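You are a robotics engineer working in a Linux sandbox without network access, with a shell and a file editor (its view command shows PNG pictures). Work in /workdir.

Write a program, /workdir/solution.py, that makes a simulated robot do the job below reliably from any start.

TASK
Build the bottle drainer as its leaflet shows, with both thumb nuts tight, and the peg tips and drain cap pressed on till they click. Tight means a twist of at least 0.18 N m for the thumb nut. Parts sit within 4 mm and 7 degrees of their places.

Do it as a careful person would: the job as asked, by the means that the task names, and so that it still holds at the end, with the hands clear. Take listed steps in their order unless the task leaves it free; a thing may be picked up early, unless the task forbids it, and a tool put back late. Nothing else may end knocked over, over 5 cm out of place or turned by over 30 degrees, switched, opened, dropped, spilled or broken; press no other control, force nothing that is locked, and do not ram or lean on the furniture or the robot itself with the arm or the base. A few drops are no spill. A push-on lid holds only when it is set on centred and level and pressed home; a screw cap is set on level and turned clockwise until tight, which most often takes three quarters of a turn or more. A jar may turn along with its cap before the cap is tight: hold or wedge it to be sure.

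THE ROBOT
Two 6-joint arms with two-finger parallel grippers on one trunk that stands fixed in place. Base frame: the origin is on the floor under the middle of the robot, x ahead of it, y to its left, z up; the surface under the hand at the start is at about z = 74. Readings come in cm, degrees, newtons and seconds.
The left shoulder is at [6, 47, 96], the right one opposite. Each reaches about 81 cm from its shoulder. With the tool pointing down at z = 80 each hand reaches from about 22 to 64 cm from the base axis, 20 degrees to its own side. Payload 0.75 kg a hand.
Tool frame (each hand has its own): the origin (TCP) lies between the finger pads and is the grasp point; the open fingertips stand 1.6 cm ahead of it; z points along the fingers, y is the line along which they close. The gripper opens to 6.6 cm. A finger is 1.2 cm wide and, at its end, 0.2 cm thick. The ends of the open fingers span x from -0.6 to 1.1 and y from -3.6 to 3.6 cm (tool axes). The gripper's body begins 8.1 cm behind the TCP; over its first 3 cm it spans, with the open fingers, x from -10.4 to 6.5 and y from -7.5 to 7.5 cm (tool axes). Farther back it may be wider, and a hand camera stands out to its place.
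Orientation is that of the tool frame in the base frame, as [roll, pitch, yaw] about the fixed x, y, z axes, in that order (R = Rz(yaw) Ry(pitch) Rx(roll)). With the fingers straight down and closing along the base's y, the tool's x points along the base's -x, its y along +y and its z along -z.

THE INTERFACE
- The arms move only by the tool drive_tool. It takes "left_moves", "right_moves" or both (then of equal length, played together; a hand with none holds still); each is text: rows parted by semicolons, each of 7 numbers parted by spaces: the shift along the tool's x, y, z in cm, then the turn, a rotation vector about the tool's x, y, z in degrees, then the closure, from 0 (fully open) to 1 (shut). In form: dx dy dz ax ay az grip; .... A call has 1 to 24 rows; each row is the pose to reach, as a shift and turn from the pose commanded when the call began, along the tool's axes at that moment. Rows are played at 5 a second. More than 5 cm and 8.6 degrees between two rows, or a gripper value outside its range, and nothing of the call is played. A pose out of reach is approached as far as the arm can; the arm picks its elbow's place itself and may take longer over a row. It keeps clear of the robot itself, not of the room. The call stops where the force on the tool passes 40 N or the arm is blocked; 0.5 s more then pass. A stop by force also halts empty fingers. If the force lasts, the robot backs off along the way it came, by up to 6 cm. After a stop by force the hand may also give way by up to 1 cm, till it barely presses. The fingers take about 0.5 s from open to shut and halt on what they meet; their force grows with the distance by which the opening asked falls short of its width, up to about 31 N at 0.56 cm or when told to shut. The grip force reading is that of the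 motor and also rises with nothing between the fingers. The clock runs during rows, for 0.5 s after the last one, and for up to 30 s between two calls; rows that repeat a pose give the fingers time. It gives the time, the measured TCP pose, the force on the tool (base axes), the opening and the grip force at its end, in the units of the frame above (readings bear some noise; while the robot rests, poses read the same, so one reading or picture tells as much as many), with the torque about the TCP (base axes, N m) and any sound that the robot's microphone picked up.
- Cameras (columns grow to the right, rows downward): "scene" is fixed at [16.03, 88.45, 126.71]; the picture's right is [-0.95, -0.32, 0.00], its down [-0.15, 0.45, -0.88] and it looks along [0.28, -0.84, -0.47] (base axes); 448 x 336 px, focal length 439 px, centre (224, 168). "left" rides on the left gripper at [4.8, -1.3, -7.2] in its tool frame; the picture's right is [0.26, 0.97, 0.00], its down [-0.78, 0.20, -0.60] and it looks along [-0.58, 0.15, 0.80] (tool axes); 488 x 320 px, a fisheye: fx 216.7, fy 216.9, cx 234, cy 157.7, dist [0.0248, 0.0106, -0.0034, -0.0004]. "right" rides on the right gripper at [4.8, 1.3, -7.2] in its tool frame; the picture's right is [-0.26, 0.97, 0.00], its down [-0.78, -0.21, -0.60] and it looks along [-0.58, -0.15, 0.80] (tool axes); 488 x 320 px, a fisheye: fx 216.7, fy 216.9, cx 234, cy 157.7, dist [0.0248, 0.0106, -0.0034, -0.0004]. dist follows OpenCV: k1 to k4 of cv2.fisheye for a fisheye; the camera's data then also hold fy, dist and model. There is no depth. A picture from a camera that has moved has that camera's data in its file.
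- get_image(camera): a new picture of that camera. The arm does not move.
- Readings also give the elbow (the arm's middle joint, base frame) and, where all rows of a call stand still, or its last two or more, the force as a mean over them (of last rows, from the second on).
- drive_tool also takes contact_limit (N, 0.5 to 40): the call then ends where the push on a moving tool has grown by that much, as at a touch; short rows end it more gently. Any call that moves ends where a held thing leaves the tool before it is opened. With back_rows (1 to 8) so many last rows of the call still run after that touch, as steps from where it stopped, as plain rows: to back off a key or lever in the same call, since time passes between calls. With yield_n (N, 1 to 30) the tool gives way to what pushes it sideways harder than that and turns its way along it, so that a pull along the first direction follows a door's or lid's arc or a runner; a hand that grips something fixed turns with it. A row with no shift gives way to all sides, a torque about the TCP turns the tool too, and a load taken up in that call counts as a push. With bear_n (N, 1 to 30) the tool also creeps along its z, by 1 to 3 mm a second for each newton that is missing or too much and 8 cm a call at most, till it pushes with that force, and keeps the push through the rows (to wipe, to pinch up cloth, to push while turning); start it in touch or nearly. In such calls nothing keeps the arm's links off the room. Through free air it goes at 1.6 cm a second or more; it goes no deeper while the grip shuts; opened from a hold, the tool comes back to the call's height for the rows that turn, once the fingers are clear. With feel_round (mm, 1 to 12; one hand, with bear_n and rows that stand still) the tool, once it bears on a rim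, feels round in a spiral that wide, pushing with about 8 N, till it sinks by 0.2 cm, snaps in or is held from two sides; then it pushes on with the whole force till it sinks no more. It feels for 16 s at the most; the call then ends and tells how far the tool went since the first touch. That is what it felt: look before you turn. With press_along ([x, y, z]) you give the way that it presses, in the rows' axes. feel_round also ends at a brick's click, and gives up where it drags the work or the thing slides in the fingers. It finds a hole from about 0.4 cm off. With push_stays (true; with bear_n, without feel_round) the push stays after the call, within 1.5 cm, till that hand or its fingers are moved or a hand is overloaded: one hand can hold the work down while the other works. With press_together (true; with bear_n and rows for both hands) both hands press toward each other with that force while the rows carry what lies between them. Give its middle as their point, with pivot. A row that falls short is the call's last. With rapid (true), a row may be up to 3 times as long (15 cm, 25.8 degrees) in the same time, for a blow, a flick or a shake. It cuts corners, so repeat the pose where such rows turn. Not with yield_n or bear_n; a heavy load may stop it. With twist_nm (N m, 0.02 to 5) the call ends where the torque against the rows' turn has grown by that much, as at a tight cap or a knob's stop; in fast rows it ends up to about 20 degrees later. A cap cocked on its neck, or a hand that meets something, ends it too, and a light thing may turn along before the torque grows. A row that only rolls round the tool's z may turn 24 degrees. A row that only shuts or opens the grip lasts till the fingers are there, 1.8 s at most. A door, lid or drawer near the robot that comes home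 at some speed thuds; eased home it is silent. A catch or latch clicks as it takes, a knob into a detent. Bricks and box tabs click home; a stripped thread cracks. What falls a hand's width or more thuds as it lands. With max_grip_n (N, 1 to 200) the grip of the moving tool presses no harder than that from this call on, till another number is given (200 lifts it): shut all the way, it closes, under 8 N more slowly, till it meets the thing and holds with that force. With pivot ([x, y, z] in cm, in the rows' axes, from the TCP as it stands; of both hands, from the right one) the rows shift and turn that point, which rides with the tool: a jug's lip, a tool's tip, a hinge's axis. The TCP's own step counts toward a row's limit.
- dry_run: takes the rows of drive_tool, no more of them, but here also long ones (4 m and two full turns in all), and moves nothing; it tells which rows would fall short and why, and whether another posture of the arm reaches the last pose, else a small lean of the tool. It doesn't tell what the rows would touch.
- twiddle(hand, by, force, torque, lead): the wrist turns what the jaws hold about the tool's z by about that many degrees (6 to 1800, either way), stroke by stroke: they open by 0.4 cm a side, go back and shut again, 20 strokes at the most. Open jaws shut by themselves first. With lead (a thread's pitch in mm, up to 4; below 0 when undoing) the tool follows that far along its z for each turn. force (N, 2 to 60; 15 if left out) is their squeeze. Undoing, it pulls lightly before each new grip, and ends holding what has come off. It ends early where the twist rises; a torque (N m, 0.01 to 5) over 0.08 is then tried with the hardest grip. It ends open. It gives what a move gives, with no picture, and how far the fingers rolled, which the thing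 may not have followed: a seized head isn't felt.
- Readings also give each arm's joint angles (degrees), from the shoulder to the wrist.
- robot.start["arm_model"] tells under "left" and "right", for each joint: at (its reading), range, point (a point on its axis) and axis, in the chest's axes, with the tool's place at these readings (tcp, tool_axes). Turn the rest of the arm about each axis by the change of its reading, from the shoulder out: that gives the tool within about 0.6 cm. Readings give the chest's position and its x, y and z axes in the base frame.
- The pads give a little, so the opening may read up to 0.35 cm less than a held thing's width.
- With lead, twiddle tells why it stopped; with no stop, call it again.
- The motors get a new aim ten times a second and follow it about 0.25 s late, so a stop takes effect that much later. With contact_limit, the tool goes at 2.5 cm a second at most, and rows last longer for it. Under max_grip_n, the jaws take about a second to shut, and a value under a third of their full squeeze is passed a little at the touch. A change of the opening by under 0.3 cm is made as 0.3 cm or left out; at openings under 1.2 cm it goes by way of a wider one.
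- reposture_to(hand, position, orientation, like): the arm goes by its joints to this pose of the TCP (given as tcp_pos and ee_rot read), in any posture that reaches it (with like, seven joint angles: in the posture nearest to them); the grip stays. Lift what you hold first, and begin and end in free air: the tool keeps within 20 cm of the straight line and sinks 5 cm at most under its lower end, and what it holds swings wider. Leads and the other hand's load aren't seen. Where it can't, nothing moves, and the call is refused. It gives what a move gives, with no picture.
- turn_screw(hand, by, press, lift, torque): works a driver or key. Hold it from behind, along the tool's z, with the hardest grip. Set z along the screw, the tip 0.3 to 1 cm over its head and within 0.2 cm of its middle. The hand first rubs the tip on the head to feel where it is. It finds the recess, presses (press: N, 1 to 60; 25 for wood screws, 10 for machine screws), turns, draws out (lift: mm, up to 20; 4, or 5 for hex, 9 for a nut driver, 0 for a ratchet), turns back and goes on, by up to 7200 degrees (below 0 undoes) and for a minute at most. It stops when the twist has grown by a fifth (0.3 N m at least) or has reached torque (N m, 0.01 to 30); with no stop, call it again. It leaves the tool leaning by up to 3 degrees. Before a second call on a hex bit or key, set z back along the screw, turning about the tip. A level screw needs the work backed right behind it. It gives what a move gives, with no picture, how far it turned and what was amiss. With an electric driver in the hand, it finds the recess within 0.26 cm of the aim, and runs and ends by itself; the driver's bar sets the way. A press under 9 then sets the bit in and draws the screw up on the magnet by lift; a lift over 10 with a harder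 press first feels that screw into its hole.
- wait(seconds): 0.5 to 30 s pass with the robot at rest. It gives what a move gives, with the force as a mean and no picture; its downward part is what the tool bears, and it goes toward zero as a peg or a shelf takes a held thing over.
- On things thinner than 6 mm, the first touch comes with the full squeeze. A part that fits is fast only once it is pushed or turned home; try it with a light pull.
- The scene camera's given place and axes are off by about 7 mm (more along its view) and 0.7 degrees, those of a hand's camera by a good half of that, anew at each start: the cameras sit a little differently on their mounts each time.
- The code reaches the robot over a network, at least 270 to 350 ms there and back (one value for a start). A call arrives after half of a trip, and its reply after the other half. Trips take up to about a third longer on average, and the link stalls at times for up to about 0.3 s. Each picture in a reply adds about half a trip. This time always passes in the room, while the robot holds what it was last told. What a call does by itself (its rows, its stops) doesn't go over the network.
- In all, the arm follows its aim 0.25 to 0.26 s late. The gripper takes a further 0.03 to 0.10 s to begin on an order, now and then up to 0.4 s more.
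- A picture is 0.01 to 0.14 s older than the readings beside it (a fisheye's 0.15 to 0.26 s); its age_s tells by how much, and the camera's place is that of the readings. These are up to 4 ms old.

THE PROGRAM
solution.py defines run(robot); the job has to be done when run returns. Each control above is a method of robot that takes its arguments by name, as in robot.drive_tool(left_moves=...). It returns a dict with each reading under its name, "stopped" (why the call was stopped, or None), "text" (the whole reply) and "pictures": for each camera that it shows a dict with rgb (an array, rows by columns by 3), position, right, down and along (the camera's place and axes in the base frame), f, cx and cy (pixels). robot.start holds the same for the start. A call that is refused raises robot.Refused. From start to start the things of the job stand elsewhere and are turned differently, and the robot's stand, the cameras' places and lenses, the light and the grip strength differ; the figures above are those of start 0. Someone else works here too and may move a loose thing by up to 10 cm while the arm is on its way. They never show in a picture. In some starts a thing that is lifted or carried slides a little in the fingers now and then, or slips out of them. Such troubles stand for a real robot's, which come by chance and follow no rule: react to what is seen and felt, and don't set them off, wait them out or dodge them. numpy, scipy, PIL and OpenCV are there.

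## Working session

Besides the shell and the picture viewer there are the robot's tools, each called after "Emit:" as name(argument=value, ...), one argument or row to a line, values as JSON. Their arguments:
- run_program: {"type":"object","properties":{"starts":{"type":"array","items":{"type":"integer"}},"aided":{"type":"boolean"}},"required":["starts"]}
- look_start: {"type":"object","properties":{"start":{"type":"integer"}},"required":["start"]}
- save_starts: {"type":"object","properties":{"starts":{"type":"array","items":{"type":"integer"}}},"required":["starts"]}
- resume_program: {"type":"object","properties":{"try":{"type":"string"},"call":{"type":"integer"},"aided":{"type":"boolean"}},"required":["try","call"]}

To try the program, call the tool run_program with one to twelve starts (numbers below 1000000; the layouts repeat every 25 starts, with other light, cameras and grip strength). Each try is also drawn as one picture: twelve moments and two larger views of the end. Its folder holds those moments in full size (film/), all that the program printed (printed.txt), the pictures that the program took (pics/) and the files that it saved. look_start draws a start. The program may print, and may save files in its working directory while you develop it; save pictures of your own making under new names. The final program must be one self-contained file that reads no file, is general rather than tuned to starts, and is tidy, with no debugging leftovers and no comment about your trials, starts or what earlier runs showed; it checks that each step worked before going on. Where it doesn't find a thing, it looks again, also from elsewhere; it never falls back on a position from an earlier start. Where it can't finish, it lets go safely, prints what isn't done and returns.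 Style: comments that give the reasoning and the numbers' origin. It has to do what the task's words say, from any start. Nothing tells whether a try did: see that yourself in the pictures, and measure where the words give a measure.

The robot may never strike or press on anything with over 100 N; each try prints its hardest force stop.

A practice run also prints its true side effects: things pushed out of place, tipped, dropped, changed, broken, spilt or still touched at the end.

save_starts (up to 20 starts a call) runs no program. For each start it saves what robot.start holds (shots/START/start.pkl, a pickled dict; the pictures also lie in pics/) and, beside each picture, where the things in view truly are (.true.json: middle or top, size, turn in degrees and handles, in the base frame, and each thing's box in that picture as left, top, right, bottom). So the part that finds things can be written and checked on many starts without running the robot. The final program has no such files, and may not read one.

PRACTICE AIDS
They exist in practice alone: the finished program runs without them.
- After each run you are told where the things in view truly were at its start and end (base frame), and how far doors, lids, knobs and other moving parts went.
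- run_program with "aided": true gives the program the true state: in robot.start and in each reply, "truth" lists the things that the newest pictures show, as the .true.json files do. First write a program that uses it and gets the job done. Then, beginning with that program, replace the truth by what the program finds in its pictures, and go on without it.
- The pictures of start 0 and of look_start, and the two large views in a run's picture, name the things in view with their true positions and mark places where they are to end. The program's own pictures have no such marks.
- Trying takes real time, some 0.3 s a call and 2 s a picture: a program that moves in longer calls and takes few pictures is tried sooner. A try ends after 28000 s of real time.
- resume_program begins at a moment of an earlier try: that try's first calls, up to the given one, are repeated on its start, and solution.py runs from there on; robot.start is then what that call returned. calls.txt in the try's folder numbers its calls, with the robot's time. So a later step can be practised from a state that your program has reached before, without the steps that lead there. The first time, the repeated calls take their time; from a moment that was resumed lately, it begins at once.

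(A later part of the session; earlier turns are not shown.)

```bash
cd /workdir && sed -n 140,900p solution.py
```

```text
    at = np.linspace(0, rows[-1], int(rows[-1]) + 2)[1:]
    return np.stack([np.interp(at, rows, angles) for angles in path.T], -1)


def links(q):
    """Elbow, wrist and tool poses from the shoulder, for joint angles q."""
    q = np.moveaxis(np.asarray(q, float), -1, 0)
    elbow = turn('z', q[0]) @ turn('y', q[1]) @ shift(UPPER_ARM)
    wrist = elbow @ turn('y', q[2]) @ shift(FOREARM * EZ) @ turn('z', q[3])
    return elbow, wrist, wrist @ turn('y', q[4]) @ turn('z', q[5]) @ shift(HAND_LENGTH * EZ)


def joints(T):
    """Joint angles (elbow up, wrist bent forward) for a tool pose from the shoulder; stretched if too far."""
    w = T[..., :3, 3] - HAND_LENGTH * T[..., :3, 2]
    upper, crook = norm(UPPER_ARM), np.arctan2(UPPER_ARM[0], UPPER_ARM[2])
    bend = np.arccos(np.clip((norm(w) ** 2 - upper ** 2 - FOREARM ** 2) / (2 * upper * FOREARM), -1, 0.975))
    lift = (np.arctan2(norm(w[..., :2]), w[..., 2])
            - np.arctan2(FOREARM * np.sin(bend), upper + FOREARM * np.cos(bend)))
    W = turn('y', -np.degrees(lift + bend)) @ turn('z', -heading(w)) @ T
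    return np.degrees(np.stack([
        np.arctan2(w[..., 1], w[..., 0]), lift - crook, bend + crook, np.arctan2(W[..., 1, 2], W[..., 0, 2]),
        np.arccos(np.clip(W[..., 2, 2], -1, 1)), np.arctan2(W[..., 2, 1], -W[..., 2, 0])], -1))


def load(q):
    """The share of its greatest weight torque that each joint bears, with the mass at the links' middles."""
    elbow, wrist, tool = links(q)
    e, w = elbow[..., :3, 3], wrist[..., :3, 3]
    hand = 8 * tool[..., :3, 2]

    def torque(lever, axis):
        return (np.cross(lever, -EZ) * axis).sum(-1)

    none = np.zeros(e.shape[:-1])
    return np.stack([none, torque(0.87 * e + 1.35 * w + hand, elbow[..., :3, 1]) / 80,
                     torque(1.35 * (w - e) + hand, elbow[..., :3, 1]) / 40,
                     torque(hand, wrist[..., :3, 2]) / 8, torque(hand, wrist[..., :3, 1]) / 8, none], -1)


@lru_cache
def hand(sign, width):
    """The hand's shape, as the other hand's camera shows it plus 0.6 cm round the body, and balls that fill it."""
    fingers = [block(half, (outer - inner) / 2, low, high, shift(0, side * (width + inner + outer) / 2, 0))
               for side in (-1, 1)
               for low, high, half, inner, outer in ((0.6, 1.7, 0.9, 0, 0.55), (-0.7, 0.6, 1.3, 0, 1.2),
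                                                     (-2.5, -0.7, 1.9, 0.1, 1.9), (-5, -2.5, 2.8, 0.3, 2.7),
                                                     (-8, -5, 3.1, 0.4, 3.1))]
    solid = Solid(fingers + [block(2.7, 8.6, -11.4, -7.4), block(2.6, 1.6, -10, -6.8, shift(5.1, -1.3 * sign, 0)),
                             block(5.5, 3.5, -15, -9.5, shift(-7.3, 0, 0)), rod(4, -24, -10)])
    return solid, solid.balls(0.25)


class Arm:
    """One arm. Joint angles are the motors'; tool() and solve() turn them into true poses and back."""

    def __init__(self, robot, side):
        self.robot, self.side = robot, side
        self.sign = s = 1 if side == 'left' else -1
        self.shoulder = np.array([6, 47 * s, 96.0])
        self.signs = np.array([-s, 1, 1, -s, 1, -s])  # the left arm reads three joints the other way round
        # The camera's mount as described; errors are six joint offsets, then the mount's and the shoulder's.
        self.mount = shift(4.8, -1.3 * s, -7.2)
        self.mount[:3, :3] = Rotation.from_matrix(
            [[0.256 * s, -0.776, -0.577], [0.967, 0.206 * s, 0.153 * s], [0, -0.597, 0.802]]).as_matrix()
        self.errors = np.zeros(18)
        self.gains = np.ones(3)  # the camera's white balance
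        self.view = None  # a picture with the fingers open, which tells what the camera can see
        self.closure = 0.0
        self.clicks = 0
        self.held = self.grasp = self.leg = None  # the thing in the hand, its pose there, and the plan it was taken by
        self.read(robot.start)
        self.aim = None  # the commanded angles; unknown at the start and after a stop
        self.goal = self.q  # the angles that the command is meant to bring about
        self.way = np.zeros(6)

    def read(self, reply):
        self.reply = reply
        T = shift(np.array(reply[self.side + '_tcp_pos']) - self.shoulder)
        T[:3, :3] = Rotation.from_euler('xyz', reply[self.side + '_ee_rot'], degrees=True).as_matrix()
        self.q = joints(T)  # finer than the joint readings, which are rounded to 0.1 degrees
        self.width = reply[self.side + '_width']

    def tool(self, q=None, errors=None):
        q = self.q if q is None else q
        e = self.errors if errors is None else errors
        return shift(self.shoulder) @ pose(e[..., 12:]) @ links(q + e[..., :6] + FLEX * load(q))[2]

    def eye(self, errors=None):
        """The camera's pose in the tool frame."""
        return self.mount @ pose((self.errors if errors is None else errors)[..., 6:12])

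    def solve(self, T):
        q = joints(inv(shift(self.shoulder) @ pose(self.errors[12:])) @ T) - self.errors[:6]
        return q - FLEX * load(q)

    def slack(self, q):
        """How far the nearest joint is from the end of its range; below zero the pose is out of reach.

        So is a pose with the hand, as the motors read it, within 1.3 cm of the trunk: the robot does not go there.
        """
        balls = hand(self.sign, OPENING)[1]
        balls = balls[balls[:, 3] > 1.5]
        gap = TRUNK.distance(apply(links(q)[2], balls[:, :3]) + self.shoulder, 4.0, balls[:, 3]).min(-1)
        return np.minimum(np.minimum(q - JOINT_LOW, JOINT_HIGH - q).min(-1), 20 * (gap - 1.3))

    def balls(self, q, width, kind=None, grasp=None):
        """Centres and radii of balls over hand, forearm and a held part, for a stack of angles."""
        elbow, wrist, tool = shift(self.shoulder) @ pose(self.errors[12:]) @ links(q + self.errors[:6] + FLEX * load(q))
        own = hand(self.sign, round(min(width, OPENING), 1))[1]
        centres = [apply(tool, own[:, :3]), np.linspace(elbow[:, :3, 3], wrist[:, :3, 3], 7, axis=1)]
        radii = [own[:, 3], np.full(7, 5.0)]
        if kind is not None:
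            centres.append(apply(tool @ grasp, kind.balls[:, :3]))
            radii.append(kind.balls[:, 3])
        return np.concatenate(centres, 1), np.concatenate(radii)

    def pieces(self, q=None):
        """Hand and forearm as pieces of a solid."""
        q = self.q if q is None else q
        _, wrist, tool = links(q + self.errors[:6])
        T = self.tool(q)
        return (hand(self.sign, round(self.width, 1))[0].at(T) + [rod(4.5, -FOREARM - 4, 3, T @ inv(tool) @ wrist)])

    def reposture(self, q):
        """Command angles outright, which makes the command known again."""
        T = links(q)[2]
        self.read(self.robot.reposture_to(
            hand=self.side, position=(T[:3, 3] + self.shoulder).tolist(),
            orientation=Rotation.from_matrix(T[:3, :3]).as_euler('xyz', degrees=True).tolist(),
            like=np.insert(q * self.signs, 2, 0).tolist()))
        self.aim = q

    def play(self, rows, **options):
        """Play rows of six numbers; tells whether they ran to their end."""
        text = '; '.join(' '.join('%.4f' % x for x in [*row, self.closure]) for row in rows)
        self.read(self.robot.drive_tool(**{self.side + '_moves': text}, **options))
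        self.clicks += any(sound in line for line in self.reply['text'].split('\n') if line.startswith('heard')
                           for sound in ('snap', 'click'))
        short = self.reply['stopped'] or 'out of reach' in self.reply['text']
        if short:
            self.aim, self.goal = None, self.q
        return not short

    def send(self, aims, **options):
        """Play commanded angles as rows, with rows put in between where a step is too long for one."""
        if self.aim is None:
            self.reposture(self.q - SAG * load(self.q))
        rows = [self.aim]
        for aim in aims:
            T = links(np.linspace(rows[-1], aim, 9))[2]
            step = six(inv(T[:-1]) @ T[1:]) * 8
            count = int(max(norm(step[:, :3]).max() / 4.8, norm(step[:, 3:]).max() / 8.3)) + 1
            rows += list(np.linspace(rows[-1], aim, count + 1)[1:])
        for part in np.array_split(rows[1:], (len(rows) - 2) // 24 + 1):
            if not self.play(six(inv(links(self.aim)[2]) @ links(part)[2]), **options):
                return False
            self.aim = part[-1]
        return True

    def lead(self, path):
        """The commands that make the joints follow a path: ahead of it by their sag and friction."""
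        aims = []
        for q, sag in zip(path, SAG * load(np.array(path))):
            # A joint's lead swings over within 0.1 degrees of travel, so that a resting joint is left alone.
            self.way = np.clip(self.way + (q - self.goal) / 0.05, -1, 1)
            aims.append(q - sag + FRICTION * self.way)
            self.goal = q
        return aims

    def follow(self, path, rest=0):
        """Move along joint angles and rest for some rows.

        A joint that keeps its lead creeps on by 0.06 cm a second, so a longer rest ends with the lead taken off.
        """
        aims = self.lead(list(path) + [path[-1]] * rest)
        if rest > 1:
            self.way = np.zeros(6)
            aims += self.lead(path[-1:])
        if not self.send(aims):
            raise Failed('the %s arm was stopped: %s' % (self.side, self.reply['stopped'] or 'out of reach'))

    def glide(self, path, rest=0):
        """Follow joint angles at an even, low speed of the joints: a hurried arm strays by a cm and more."""
        path = np.array([self.goal, *path])
        self.follow(spaced(path, span(path[1:], path[:-1]) / 2.05), rest)

    def line(self, goal, step, start=None):
        """Joint angles along the straight line to a tool pose, step cm (or four times as many degrees) apart."""
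        start = self.tool(self.goal) if start is None else start
        whole = six(inv(start) @ goal)
        count = int(max(norm(whole[:3]), norm(whole[3:]) / 4) / step) + 1
        return self.solve(start @ pose(np.linspace(0, 1, count + 1)[1:, None] * whole))

    def slide(self, goal, step=1.0, rest=0):
        self.follow(self.line(goal, step), rest)

    def creep(self, goal, step, point=(0, 0, 0)):
        """Slide on in free air, allowing for how far a point of the tool is now off; sideways, that is part jitter."""
        miss = apply(self.tool(self.goal), point) - apply(self.tool(), point)
        self.slide(shift(np.clip(miss * (0.6, 0.6, 1), -0.5, 0.5)) @ goal, step, rest=1)

    def jaws(self, width, rows=2):
        """Open or shut the fingers where the hand stands, or with no rows as it next moves."""
        self.closure = float(np.clip(1 - width / OPENING, 0, 1))
        if rows:
            self.play(np.zeros((rows, 6)))

    def grip(self, kind, width):
        """Shut the fingers on a thing of known width; the pads make it read about 0.1 cm less."""
        self.jaws(0)
        if abs(self.width - width + 0.1) > 0.3:
            raise Failed('the %s was not gripped' % kind.name)

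    def strain(self, point, force):
        """The offsets of the command with which the joints put just this force on a point.

        A command that merely lay deeper would push sideways as hard as down, since the arm is not equally
        stiff in all directions.
        """
        T = self.tool(self.q + np.eye(6) * 0.01) @ inv(self.tool())
        return (apply(T, point) - point) @ force / np.radians(0.01) / STIFFNESS

    def work(self, start, end):
        """The work (N m) of a small move between two sets of angles, against the force and torque now read."""
        a, b = links([start, end])[2]
        force, torque = (self.reply[self.side + name] for name in ('_wrist_force', '_wrist_torque'))
        return -((b - a)[:3, 3] @ force / 100 + np.radians(six(b @ inv(a))[3:]) @ torque)

    def part(self):
        """The pose of the part in the hand."""
        return self.tool() @ self.grasp


# ---------------------------------------------------------------- pictures

def balanced(rgb, gains):
    return np.ascontiguousarray(np.minimum(np.rint(rgb * np.float32(gains / gains.min())), 255), np.uint8)


class Picture:
    """A picture from a hand's fisheye camera, with the camera's pose as well as it is known."""

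    def __init__(self, arm):
        data = arm.robot.get_image(camera=arm.side)['pictures'][arm.side]
        self.arm, self.q, self.width = arm, arm.q, arm.width
        self.rgb = balanced(data['rgb'], arm.gains)
        self.focal = np.array([data['f'], data.get('fy', data['f'])])
        self.centre = np.array([data['cx'], data['cy']])
        self.lens = np.r_[data['dist'][::-1], 1]
        self.camera = arm.tool() @ arm.eye()
        self.free = None  # which pixels show the room
        self.other_arm = self.other_q = None  # the other arm's shape and angles at the time
        self.sighting, self.share = None, 0  # the base as fitted in this picture, and the share of its edges met

    def project(self, points):
        """Pixels for points in the camera's frame."""
        off = norm(points[..., :2]) + 1e-12
        angle = np.minimum(np.arctan2(off, points[..., 2]), 1.6)
        return self.centre + self.focal * points[..., :2] * (angle * np.polyval(self.lens, angle ** 2) / off)[..., None]

    def pixels(self, points):
        return self.project(apply(inv(self.camera), points))

    def is_free(self, pixels):
        return sample(self.free, pixels) > 0.99

    def brightness(self, blur):
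        """Log brightness, so that an edge counts alike in light and shade; blue counts little, as the mat is blue."""
        return cv2.GaussianBlur(np.log(self.rgb.astype(np.float32) @ np.float32([0.45, 0.45, 0.1]) + 25), (0, 0), blur)


def sample(image, pixels):
    """An image's values at pixels of any array shape; zero outside."""
    flat_pixels = pixels.reshape(-1, 2).astype(np.float32)
    count = len(flat_pixels)
    padded = np.resize(flat_pixels, (count // 1024 + 1, 1024, 2))  # remap takes only short rows
    values = cv2.remap(image, padded, None, cv2.INTER_LINEAR)
    return values.reshape((-1,) + image.shape[2:])[:count].reshape(pixels.shape[:-1] + image.shape[2:])


# ---------------------------------------------------------------- the base
# Its frame lies on the table under its middle: x towards the box's end, y towards the posts' side. The
# sizes were measured in close pictures. For each kind of socket: places, top, outer and inner half size.
HOOP_SOCKETS = [(-13.48 + 3.393 * k, y) for k in range(4) for y in (1.25, -6.24)], 2.64, 0.72, 0.28
PEG_SOCKETS = [(x, y) for y in (0.5, -5.99) for x in (1.19, 6.18)], 3.44, 1.075, 0.585
SPOUT = [(12.17, -7.19)], 2.55, 0.68, 0.32
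POST_SOCKETS = [(-11.98, 7.39), (11.98, 7.39)], 4.3, (1.14, 1.14), (0.6, 0.6)
SEAT = [(12.165, -0.505)], 2.265, (3.06, 4.06), (2.65, 3.65)
RIM = [(0, 0)], 1.775, (16, 10), (15.525, 9.525)
FLOOR = 1.0  # of the tray and of every socket


def base_edges():
< truncated lines 295-506 >
...p.minimum(nearest[near], gap)
        return nearest.reshape(shape)

    def hides(self, points, eye, margin=0.0):
        """Whether the solid, swollen by a margin, lies between each point and the eye."""
        start = apply(self.back, points)
        ray = apply(self.back, np.atleast_2d(eye)) - start + 1e-9
        half = self.halves[:, None] + margin
        middle, span = -start / ray, abs(half / ray)
        s, r = start[self.round, :, :2], ray[self.round, :, :2]
        closest = -(s * r).sum(-1) / (r * r).sum(-1)
        depth = half[self.round, :, 0] ** 2 - ((s + closest[..., None] * r) ** 2).sum(-1)
        middle[self.round, :, :2] = closest[..., None]
        span[self.round, :, :2] = (np.sign(depth) * np.sqrt(abs(depth)) / norm(r))[..., None]
        return (np.maximum((middle - span).max(-1), 0) < np.minimum((middle + span).min(-1), 1)).any(0)

    def edges(self, eye, step):
        """Visible edge points, step apart (place, direction, way out), and which of them lie on the outline."""
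        found = []
        for frame, back, half, is_round in zip(self.frames, self.back, self.halves, self.round):
            view = apply(back, eye)
            lines = []
            if is_round:
                ring = turn('z', np.linspace(0, 360, max(int(6.3 * half[0] / step), 8), endpoint=False))
                out, along = ring[:, :3, 0], ring[:, :3, 1]
                lines += [(half[0] * out + end * half[2] * EZ, along, out + end * EZ) for end in (-1, 1)]
                if norm(view[:2]) > half[0]:
                    graze = np.degrees(np.arccos(half[0] / norm(view[:2])))
                    for out in turn('z', heading(view) + np.array([-graze, graze]))[:, :3, 0]:
                        lines.append((half[0] * out + steps(half[2], step)[:, None] * EZ, EZ, out))
            else:
                for k, along in enumerate(np.eye(3)):
                    for a, b in zip(*grid((-1, 1), (-1, 1))):
                        out = np.roll([0, a, b], k)
                        lines.append((half * out + steps(half[k], step)[:, None] * along, along, out))
            edges = np.concatenate([np.stack(np.broadcast_arrays(*line), 1) for line in lines]) @ frame[:3, :3].T
            edges[:, 0] += frame[:3, 3]
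            found.append(edges)
        edges = np.concatenate(found)
        edges = edges[~self.hides(edges[:, 0] + 0.01 * edges[:, 2], eye)]
        sight = unit(edges[:, 0] - eye)
        beside = unit(np.cross(sight, edges[:, 1]))
        edges[:, 2] = beside * np.sign((beside * edges[:, 2]).sum(1))[:, None]
        beside = edges[:, 0] + 0.03 * edges[:, 2]
        return edges, ~self.hides(beside + 40 * unit(beside - eye), eye)


def steps(half, step):
    """Evenly spread places between -half and half, about step apart and clear of the ends."""
    count = max(round(2 * half / step), 2)
    return (np.arange(count) * 2 + 1 - count) * half / count


# A finger, in sections from its tip back: z, half its width, and its inner and outer face beyond the opening.
FINGER = np.array([[1.7, 0.7, 0, 0.3], [-2, 1.8, 0.2, 1.9], [-5.5, 3.1, 0.5, 2.8], [-8, 2.1, 0.6, 3.0]])


def free_pixels(picture):
    """1 where the picture shows the room, 0 on the camera's own fingers and outside the lens's circle."""
    free = cv2.circle(np.zeros(picture.rgb.shape[:2], np.uint8), picture.centre.astype(int), 245, 1, -1)
    for side in (-1, 1):
        corners = [(x, side * (picture.width / 2 + y), z) for z, half, *faces in FINGER
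                   for x in (-half, half) for y in faces]
        outline = cv2.convexHull(np.int32(picture.project(apply(inv(picture.arm.eye()), corners))))
        cv2.fillConvexPoly(free, outline, 0)
    return cv2.erode(free, np.ones((7, 7)), borderValue=0).astype(np.float32)


# ---------------------------------------------------------------- the parts
# Each part's frame lies in the middle of its foot, z up as it is fitted. Sizes were measured in close pictures.

class Kind:
    """A kind of thing: its colour, its shape, and the turn about z after which it looks the same (0: any)."""

    def __init__(self, name, colour, period, pieces):
        self.name, self.colour, self.period, self.solid = name, colour, period, Solid(pieces)
        self.balls = self.solid.balls(0.5)
        self.height = -self.lowest(turn('x', 180))

    def lowest(self, T):
        """The height of its lowest point at a pose."""
        rows = (T[..., None, :, :] @ self.solid.frames)[..., 2, :]
        drop = abs(rows[..., :3]) * self.solid.halves
        return (rows[..., 3] - np.where(self.solid.round, norm(drop[..., :2]) + drop[..., 2], drop.sum(-1))).min(-1)


ALONG_X = turn('y', 90)
BASE = Kind('base', None, 360, [block(16, 10, 0, FLOOR)]
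            + [rod(outer - 0.04, 0, top, shift(*xy, 0)) for places, top, outer, _ in (HOOP_SOCKETS, PEG_SOCKETS, SPOUT)
               for xy in places]
            + [block(1.1, 1.1, 0, POST_SOCKETS[1], shift(*xy, 0)) for xy in POST_SOCKETS[0]]
            + [block(0.18, outer[1 - k % 2], 0, top, shift(*places[0], 0) @ turn('z', 90 * k)
                     @ shift(outer[k % 2] - 0.22, 0, 0)) for places, top, outer, _ in (SEAT, RIM) for k in range(4)])
CAP = Kind('drain cap', 'red', 0, [rod(1.2, 0, 1.62), rod(1.08, 1.62, 1.8)])
POST = Kind('square post', 'metal', 90, [block(0.6, 0.6, 0, 15), rod(0.3, 15, 17)])
BAR = Kind('cross bar', 'green', 180, [block(12, 0.74, 0.06, 0.94)]
           + [rod(1.1, 0, 1, shift(x, 0, 0)) for x in (-12, 12)])
NUT = Kind('thumb nut', 'dark', 0, [rod(1.4, 0.45, 1.45), rod(0.8, 0, 0.45), rod(0.31, 1.45, 1.46)])
BOX = Kind('cutlery box', 'blue', 180, [block(2.6, 3.6, 0, 0.3)]
           + [block(0.15, 3.6, 0, 7.2, shift(x, 0, 0)) for x in (-2.45, 2.45)]
           + [block(2.6, 0.15, 0, 7.2, shift(0, y, 0)) for y in (-3.45, 3.45)])
FILLED_BOX = Solid([block(2.6, 3.6, 0, 7.2)])  # seen from many sides, the open box looks filled
DIVIDER = Kind('divider', 'orange', 180, [block(0.2, 3.2, 0, 8.2), block(0.2, 2.4, 8.2, 9)])
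HOOP = Kind('saucer hoop', 'metal', 180, [rod(0.6, -1.5, 1.5, shift(0, 0, 8.5) @ ALONG_X),
                                          rod(0.3, -2.3, 2.3, shift(0, 0, 8.5) @ ALONG_X)]
            + [rod(0.3, 0, 7.0, shift(x, 0, 0)) for x in (-3.75, 3.75)]
            + [rod(0.3, -0.45, 0.45, shift(side * 2.25, 0, 7.0) @ turn('y', side * bend) @ shift(0, 0, 1.5) @ ALONG_X)
               for side in (-1, 1) for bend in (15, 45, 75)])
PEG = Kind('bottle peg', 'green', 0, [rod(0.6, 0, 11.5), rod(0.4, 11.5, 12.9)])
TIP = Kind('peg tip', 'yellow', 0, [rod(0.95, 0, 1.87), rod(0.72, 1.87, 2.2)])
MAT = Kind('mat', 'mat', 180, [block(19, 37, -0.1, 0)])
RACK = Kind('rack', 'wood', 180, [block(5.5, 8.4, 0, 2.4)])
STAND = Kind('stand', 'wood', 180, [block(2.7, 3.2, 0, 2.4)])
TRUNK = Solid([block(15.2, 60, 0, 93)])


# ---------------------------------------------------------------- seeing parts

def ramp(x, low, high):
    return np.clip((x - low) / (high - low), 0, 1)


def balance(arm, pictures, base):
    """Take the cast of light and camera out of an arm's pictures.

    The commonest tint beside the base is the mat's, and it is made that of the mat in average light.
    """
    spots = np.stack(grid(np.arange(-17, 10), np.arange(-30, 31), 0), -1) + base[:3, 3]
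    spots = spots[BASE.solid.distance(apply(inv(base), spots)) > 2]
    rgb = np.concatenate([sample(p.rgb, p.pixels(spots))[p.is_free(p.pixels(spots))] for p in pictures]) + 1.0
    rgb = rgb[(rgb.min(1) > 30) & (rgb.max(1) < 250)]
    warmth, levels = np.log(rgb[:, 0] / rgb[:, 2]), np.arange(-0.6, 0.6, 0.02)
    rgb = rgb[max((abs(warmth - level) < 0.05 for level in levels), key=np.sum)]
    gains = (0.97, 1, 1.04) / np.median(rgb / rgb[:, 1:2], 0)
    arm.gains = arm.gains * gains
    for picture in pictures:
        picture.rgb = balanced(picture.rgb, gains)


def likeness(rgb, colour):
    """How much pixels look like a colour, 0 to 1. The ramps lie between the parts' and their surroundings' tints."""
    top = rgb.max(-1) + np.float32(4)  # with this pedestal, black and its noise count as grey
    r, g, b = np.moveaxis((rgb + np.float32(4)) / top[..., None], -1, 0)
    return {
        'yellow': lambda: ramp(np.minimum(r, g) - b, 0.28, 0.38) * ramp(g, 0.6, 0.7),
        'green': lambda: ramp(g - r, 0.01, 0.11) * ramp(g - b, 0.04, 0.14),
        'blue': lambda: ramp(b - r, 0.16, 0.27) * ramp(b - g, 0.03, 0.1),
        'orange': lambda: ramp(r - b, 0.5, 0.6) * ramp(r - g, 0.22, 0.3) * ramp(g - b, 0.08, 0.15),
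        'red': lambda: ramp(r - g, 0.33, 0.46) * ramp(g - b, 0.18, 0.1),
        'wood': lambda: ramp(r - b, 0.14, 0.26) * ramp(r - b, 0.64, 0.54) * ramp(r - g, 0.03, 0.1),
        'mat': lambda: ramp(r - b, 0.1, 0.02) * ramp(g - r, 0.25, 0.15),
        'paper': lambda: ramp(top, 110, 150) * ramp(b, 0.62, 0.72) * ramp(g, 0.8, 0.88),
        'dark': lambda: ramp(top, 230, 180) * ramp(np.minimum(np.minimum(r, g), b), 0.45, 0.6),  # it may gleam
        'metal': lambda: ramp(np.minimum(np.minimum(r, g), b), 0.2, 0.35),
    }[colour]()


@lru_cache(32)
def standing_out(picture, colour):
    """Where a picture is grey, and darker (or for metal, brighter) than the median of the 5 cm or so round about."""
    ratio = np.log((picture.rgb + np.float32(25)) / (cv2.medianBlur(picture.rgb, 45) + np.float32(25)))
    if colour == 'dark':
        return ramp(-ratio.max(-1), 0.1, 0.5) * likeness(picture.rgb, colour)
    grey = ramp(picture.rgb.min(-1) / (picture.rgb.max(-1) + np.float32(1)), 0.7, 0.82)
    return cv2.dilate(ramp(ratio[..., 2], 0.06, 0.2) * grey, np.ones((3, 3)))


def edge_evidence(picture, kind, T, moves, cover, slip, lenience):
    """What a picture offers for each visible edge point of a thing at T.

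    Gives the point's shift in pixels under each of the small moves and under a slip of the whole picture, the
    offsets and weights of the edges near it, and whether it lies on the outline.
    """
    seen = inv(picture.camera) @ T
    edges, outline = kind.solid.edges(inv(seen)[:3, 3], norm(apply(seen, kind.solid.frames[0, :3, 3])) / 70)
    points = apply(seen, edges[:, 0])
    keep = picture.is_free(picture.project(points)) & (norm(points) > 4)  # nearer, small errors loom large
    for solid in (cover, picture.other_arm and Solid(picture.other_arm)):
        if solid:
            keep &= ~solid.hides(apply(T, edges[:, 0] + 0.1 * edges[:, 2]), picture.camera[:3, 3])
    if keep.sum() < 6:
        return None
    edges, outline = edges[keep], outline[keep]
    at, along, normal = project_edges(picture, seen, edges)
    J = np.c_[((picture.pixels(apply(moves @ T, edges[:, 0])) - at) * normal).sum(-1).T / 1e-3, slip * normal]
    image = cv2.GaussianBlur(picture.rgb.astype(np.float32), (0, 0), 0.5)
    slope, offsets = slopes(image, at, along, normal, min(2.5 * norm(J).max() + 1, 45))
    height, place = peaks(norm(slope), offsets)
    inside, outside = (at[:, None] + (place + k)[..., None] * normal[:, None] for k in (-1.3, 1.8))
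    free = picture.is_free(inside) & picture.is_free(outside)
    inside, outside = sample(image, inside), sample(image, outside)
    own, beyond = likeness(inside, kind.colour), likeness(outside, kind.colour)
    fits = own * np.where(outline[:, None], 1 - (0.6 if kind.colour not in ('dark', 'metal') else 0) * beyond, beyond)
    fits = lenience + (1 - lenience) * fits
    weight = ramp(height / (norm(inside + outside) / 2 + 40), 0.012, 0.06) * fits * free
    best = np.argsort(-weight * np.exp(-0.5 * (place / (2 * norm(J)[:, None] + 1)) ** 2), axis=1)[:, :6]
    return J, np.take_along_axis(place, best, 1), np.take_along_axis(weight, best, 1), outline


DRAWS = np.random.default_rng(0).standard_normal((1200, 6))


def fit_thing(kind, T, pictures, sizes, pivot=None, cover=None, slip=1.0, lenience=0.35):
    """Fit a thing's pose to its edges. It may be off T by sizes (3 shifts, 3 turns) in the frame pivot.

    Shade and glare spoil colours, so an edge of the wrong colour still counts by lenience. Gives the pose, the
    share of its outline that was met, and the covariance left of the six numbers.
    """
    pivot = T if pivot is None else pivot
    sizes, riding = np.maximum(sizes, 1e-4), inv(pivot) @ T
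    off, doubt, share = np.zeros(6), np.diag(sizes ** 2), 0
    for scale in (1, 0.4, 0.1):
        moves = pivot @ pose(off + 1e-3 * np.diag(sizes * scale)) @ inv(pivot @ pose(off))
        found = [e for p in pictures if (e := edge_evidence(p, kind, T, moves, cover, slip, lenience))]
        if not found:
            return T, 0, doubt
        J = np.concatenate([np.c_[e[0][:, :6], np.kron(np.eye(len(found))[k], e[0][:, 6:])]
                            for k, e in enumerate(found)])
        place, weight, outline = (np.concatenate([e[k] for e in found]) for k in (1, 2, 3))
        home = np.r_[-off / sizes / scale, np.zeros(J.shape[1] - 6)]
        stiff = 3 * np.r_[[scale ** 2] * 6, np.ones(J.shape[1] - 6)]  # neighbouring points err together

        def climb(x, spread):
            for spread in np.geomspace(spread, 0.8, 7):
                met = weight * np.exp(-0.5 * ((place - (J @ x)[:, None]) / spread) ** 2)
                best = np.arange(len(J)), met.argmax(1)
                H = J.T @ (J * met[best][:, None]) / spread ** 2 + np.diag(stiff)
                x = np.linalg.solve(H, J.T @ (met[best] * place[best]) / spread ** 2 + stiff * home)
            return met[best].sum() - 0.5 * stiff @ (x - home) ** 2, x, met[best], H

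        spread = np.clip(0.35 * np.median(norm(J)), 1.5, 5)
        starts = np.zeros((1, J.shape[1]))
        if scale > 0.2:  # try many poses on some of the points, and climb from the best of them
            some = slice(None, None, len(J) // 150 + 1)
            misses = np.float32(DRAWS @ J[some, :6].T)[..., None] - np.float32(place[some])
            met = (np.float32(weight[some]) / (1 + (misses / np.float32(spread)) ** 2)).max(-1).mean(-1)
            draws = DRAWS[np.argsort(0.002 * (DRAWS ** 2).sum(1) - met)[:7]]
            starts = np.r_[starts, np.pad(draws, ((0, 0), (0, J.shape[1] - 6)))]
        _, x, met, H = max((climb(start, spread) for start in starts), key=lambda result: result[0])
        off = off + x[:6] * sizes * scale
        T, share = pivot @ pose(off) @ riding, met[outline].sum() / max(outline.sum(), 12)
        doubt = 3 * inv(H)[:6, :6] * np.outer(sizes, sizes) * scale ** 2
    return T, share, doubt


class PlanView:
    """What several pictures show at one height over a patch of the table, from above: rows x, columns y."""
    CELL = 0.3

    def __init__(self, pictures, middle, half, height):
        self.pictures, self.corner, self.height = pictures, np.asarray(middle[:2]) - half, height
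        x, y = np.mgrid[0:2 * half[0]:self.CELL, 0:2 * half[1]:self.CELL] + self.corner[:, None, None]
        self.points = points = np.dstack([x, y, 0 * x + TABLE + height])
        self.rgb, self.seen = [], []
        for picture in pictures:
            pixels = picture.pixels(points)
```

```bash
cd /workdir && ls runs/020_start131/pics | sed -n 1,200p | tr '\n' ' ' | cut -c1-3000; ls runs/020_start131/tr | head -20
```

```text
000_left.json 000_left.png 000_right.json 000_right.png 000_scene.json 000_scene.png 005_left.json 005_left.png 008_left.json 008_left.png 012_left.json 012_left.png 015_left.json 015_left.png 017_left.json 017_left.png 020_left.json 020_left.png 022_left.json 022_left.png 025_left.json 025_left.png 027_left.json 027_left.png 030_left.json 030_left.png 033_left.json 033_left.png 035_left.json 035_left.png 038_left.json 038_left.png 042_left.json 042_left.png 046_left.json 046_left.png 048_left.json 048_left.png 051_left.json 051_left.png 056_right.json 056_right.png 058_right.json 058_right.png 063_right.json 063_right.png 065_right.json 065_right.png 068_right.json 068_right.png 070_right.json 070_right.png 073_right.json 073_right.png 075_right.json 075_right.png 078_right.json 078_right.png 080_right.json 080_right.png 083_right.json 083_right.png 085_right.json 085_right.png 088_right.json 088_right.png 090_right.json 090_right.png 092_right.json 092_right.png 095_right.json 095_right.png 099_right.json 099_right.png 1002_right.json 1002_right.png 1004_left.json 1004_left.png 1006_left.json 1006_left.png 1012_left.json 1012_left.png 1013_right.json 1013_right.png 1017_left.json 1017_left.png 1018_right.json 1018_right.png 101_right.json 101_right.png 1021_left.json 1021_left.png 1028_left.json 1028_left.png 1030_right.json 1030_right.png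 1042_left.json 1042_left.png 1051_left.json 1051_left.png 1053_right.json 1053_right.png 1064_left.json 1064_left.png 106_left.json 106_left.png 1072_left.json 1072_left.png 1074_right.json 1074_right.png 1084_left.json 1084_left.png 1092_left.json 1092_left.png 1094_right.json 1094_right.png 1104_left.json 1104_left.png 1107_left.json 1107_left.png 1111_right.json 1111_right.png 1113_right.json 1113_right.png 1116_right.json 1116_right.png 117_left.json 117_left.png 131_left.json 131_left.png 141_left.json 141_left.png 143_left.json 143_left.png 147_left.json 147_left.png 151_right.json 151_right.png 154_right.json 154_right.png 156_right.json 156_right.png 162_left.json 162_left.png 174_left.json 174_left.png 187_left.json 187_left.png 189_left.json 189_left.png 191_right.json 191_right.png 200_right.json 200_right.png 203_left.json 203_left.png 214_right.json 214_right.png 225_left.json 225_left.png 234_left.json 234_left.png 237_right.json 237_right.png 240_right.json 240_right.png 242_right.json 242_right.png 248_left.json 248_left.png 249_right.json 249_right.png 254_left.json 254_left.png 255_right.json 255_right.png 258_right.json 258_right.png 266_right.json 266_right.png 269_left.json 269_left.png 272_left.json 272_left.png 278_left.json 278_left.png 279_right.json 279_right.png 284_left.json 284_left.png 285_right.json 285_right.png 289_left.json 289_left.png 298_left.json 298_left.png 300_right.json 300_right.png 309_left.json 309_left.png 
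1.pkl
10.pkl
100.pkl
101.pkl
102.pkl
103.pkl
104.pkl
105.pkl
106.pkl
107.pkl
108.pkl
109.pkl
11.pkl
110.pkl
111.pkl
112.pkl
113.pkl
114.pkl
115.pkl
116.pkl
```

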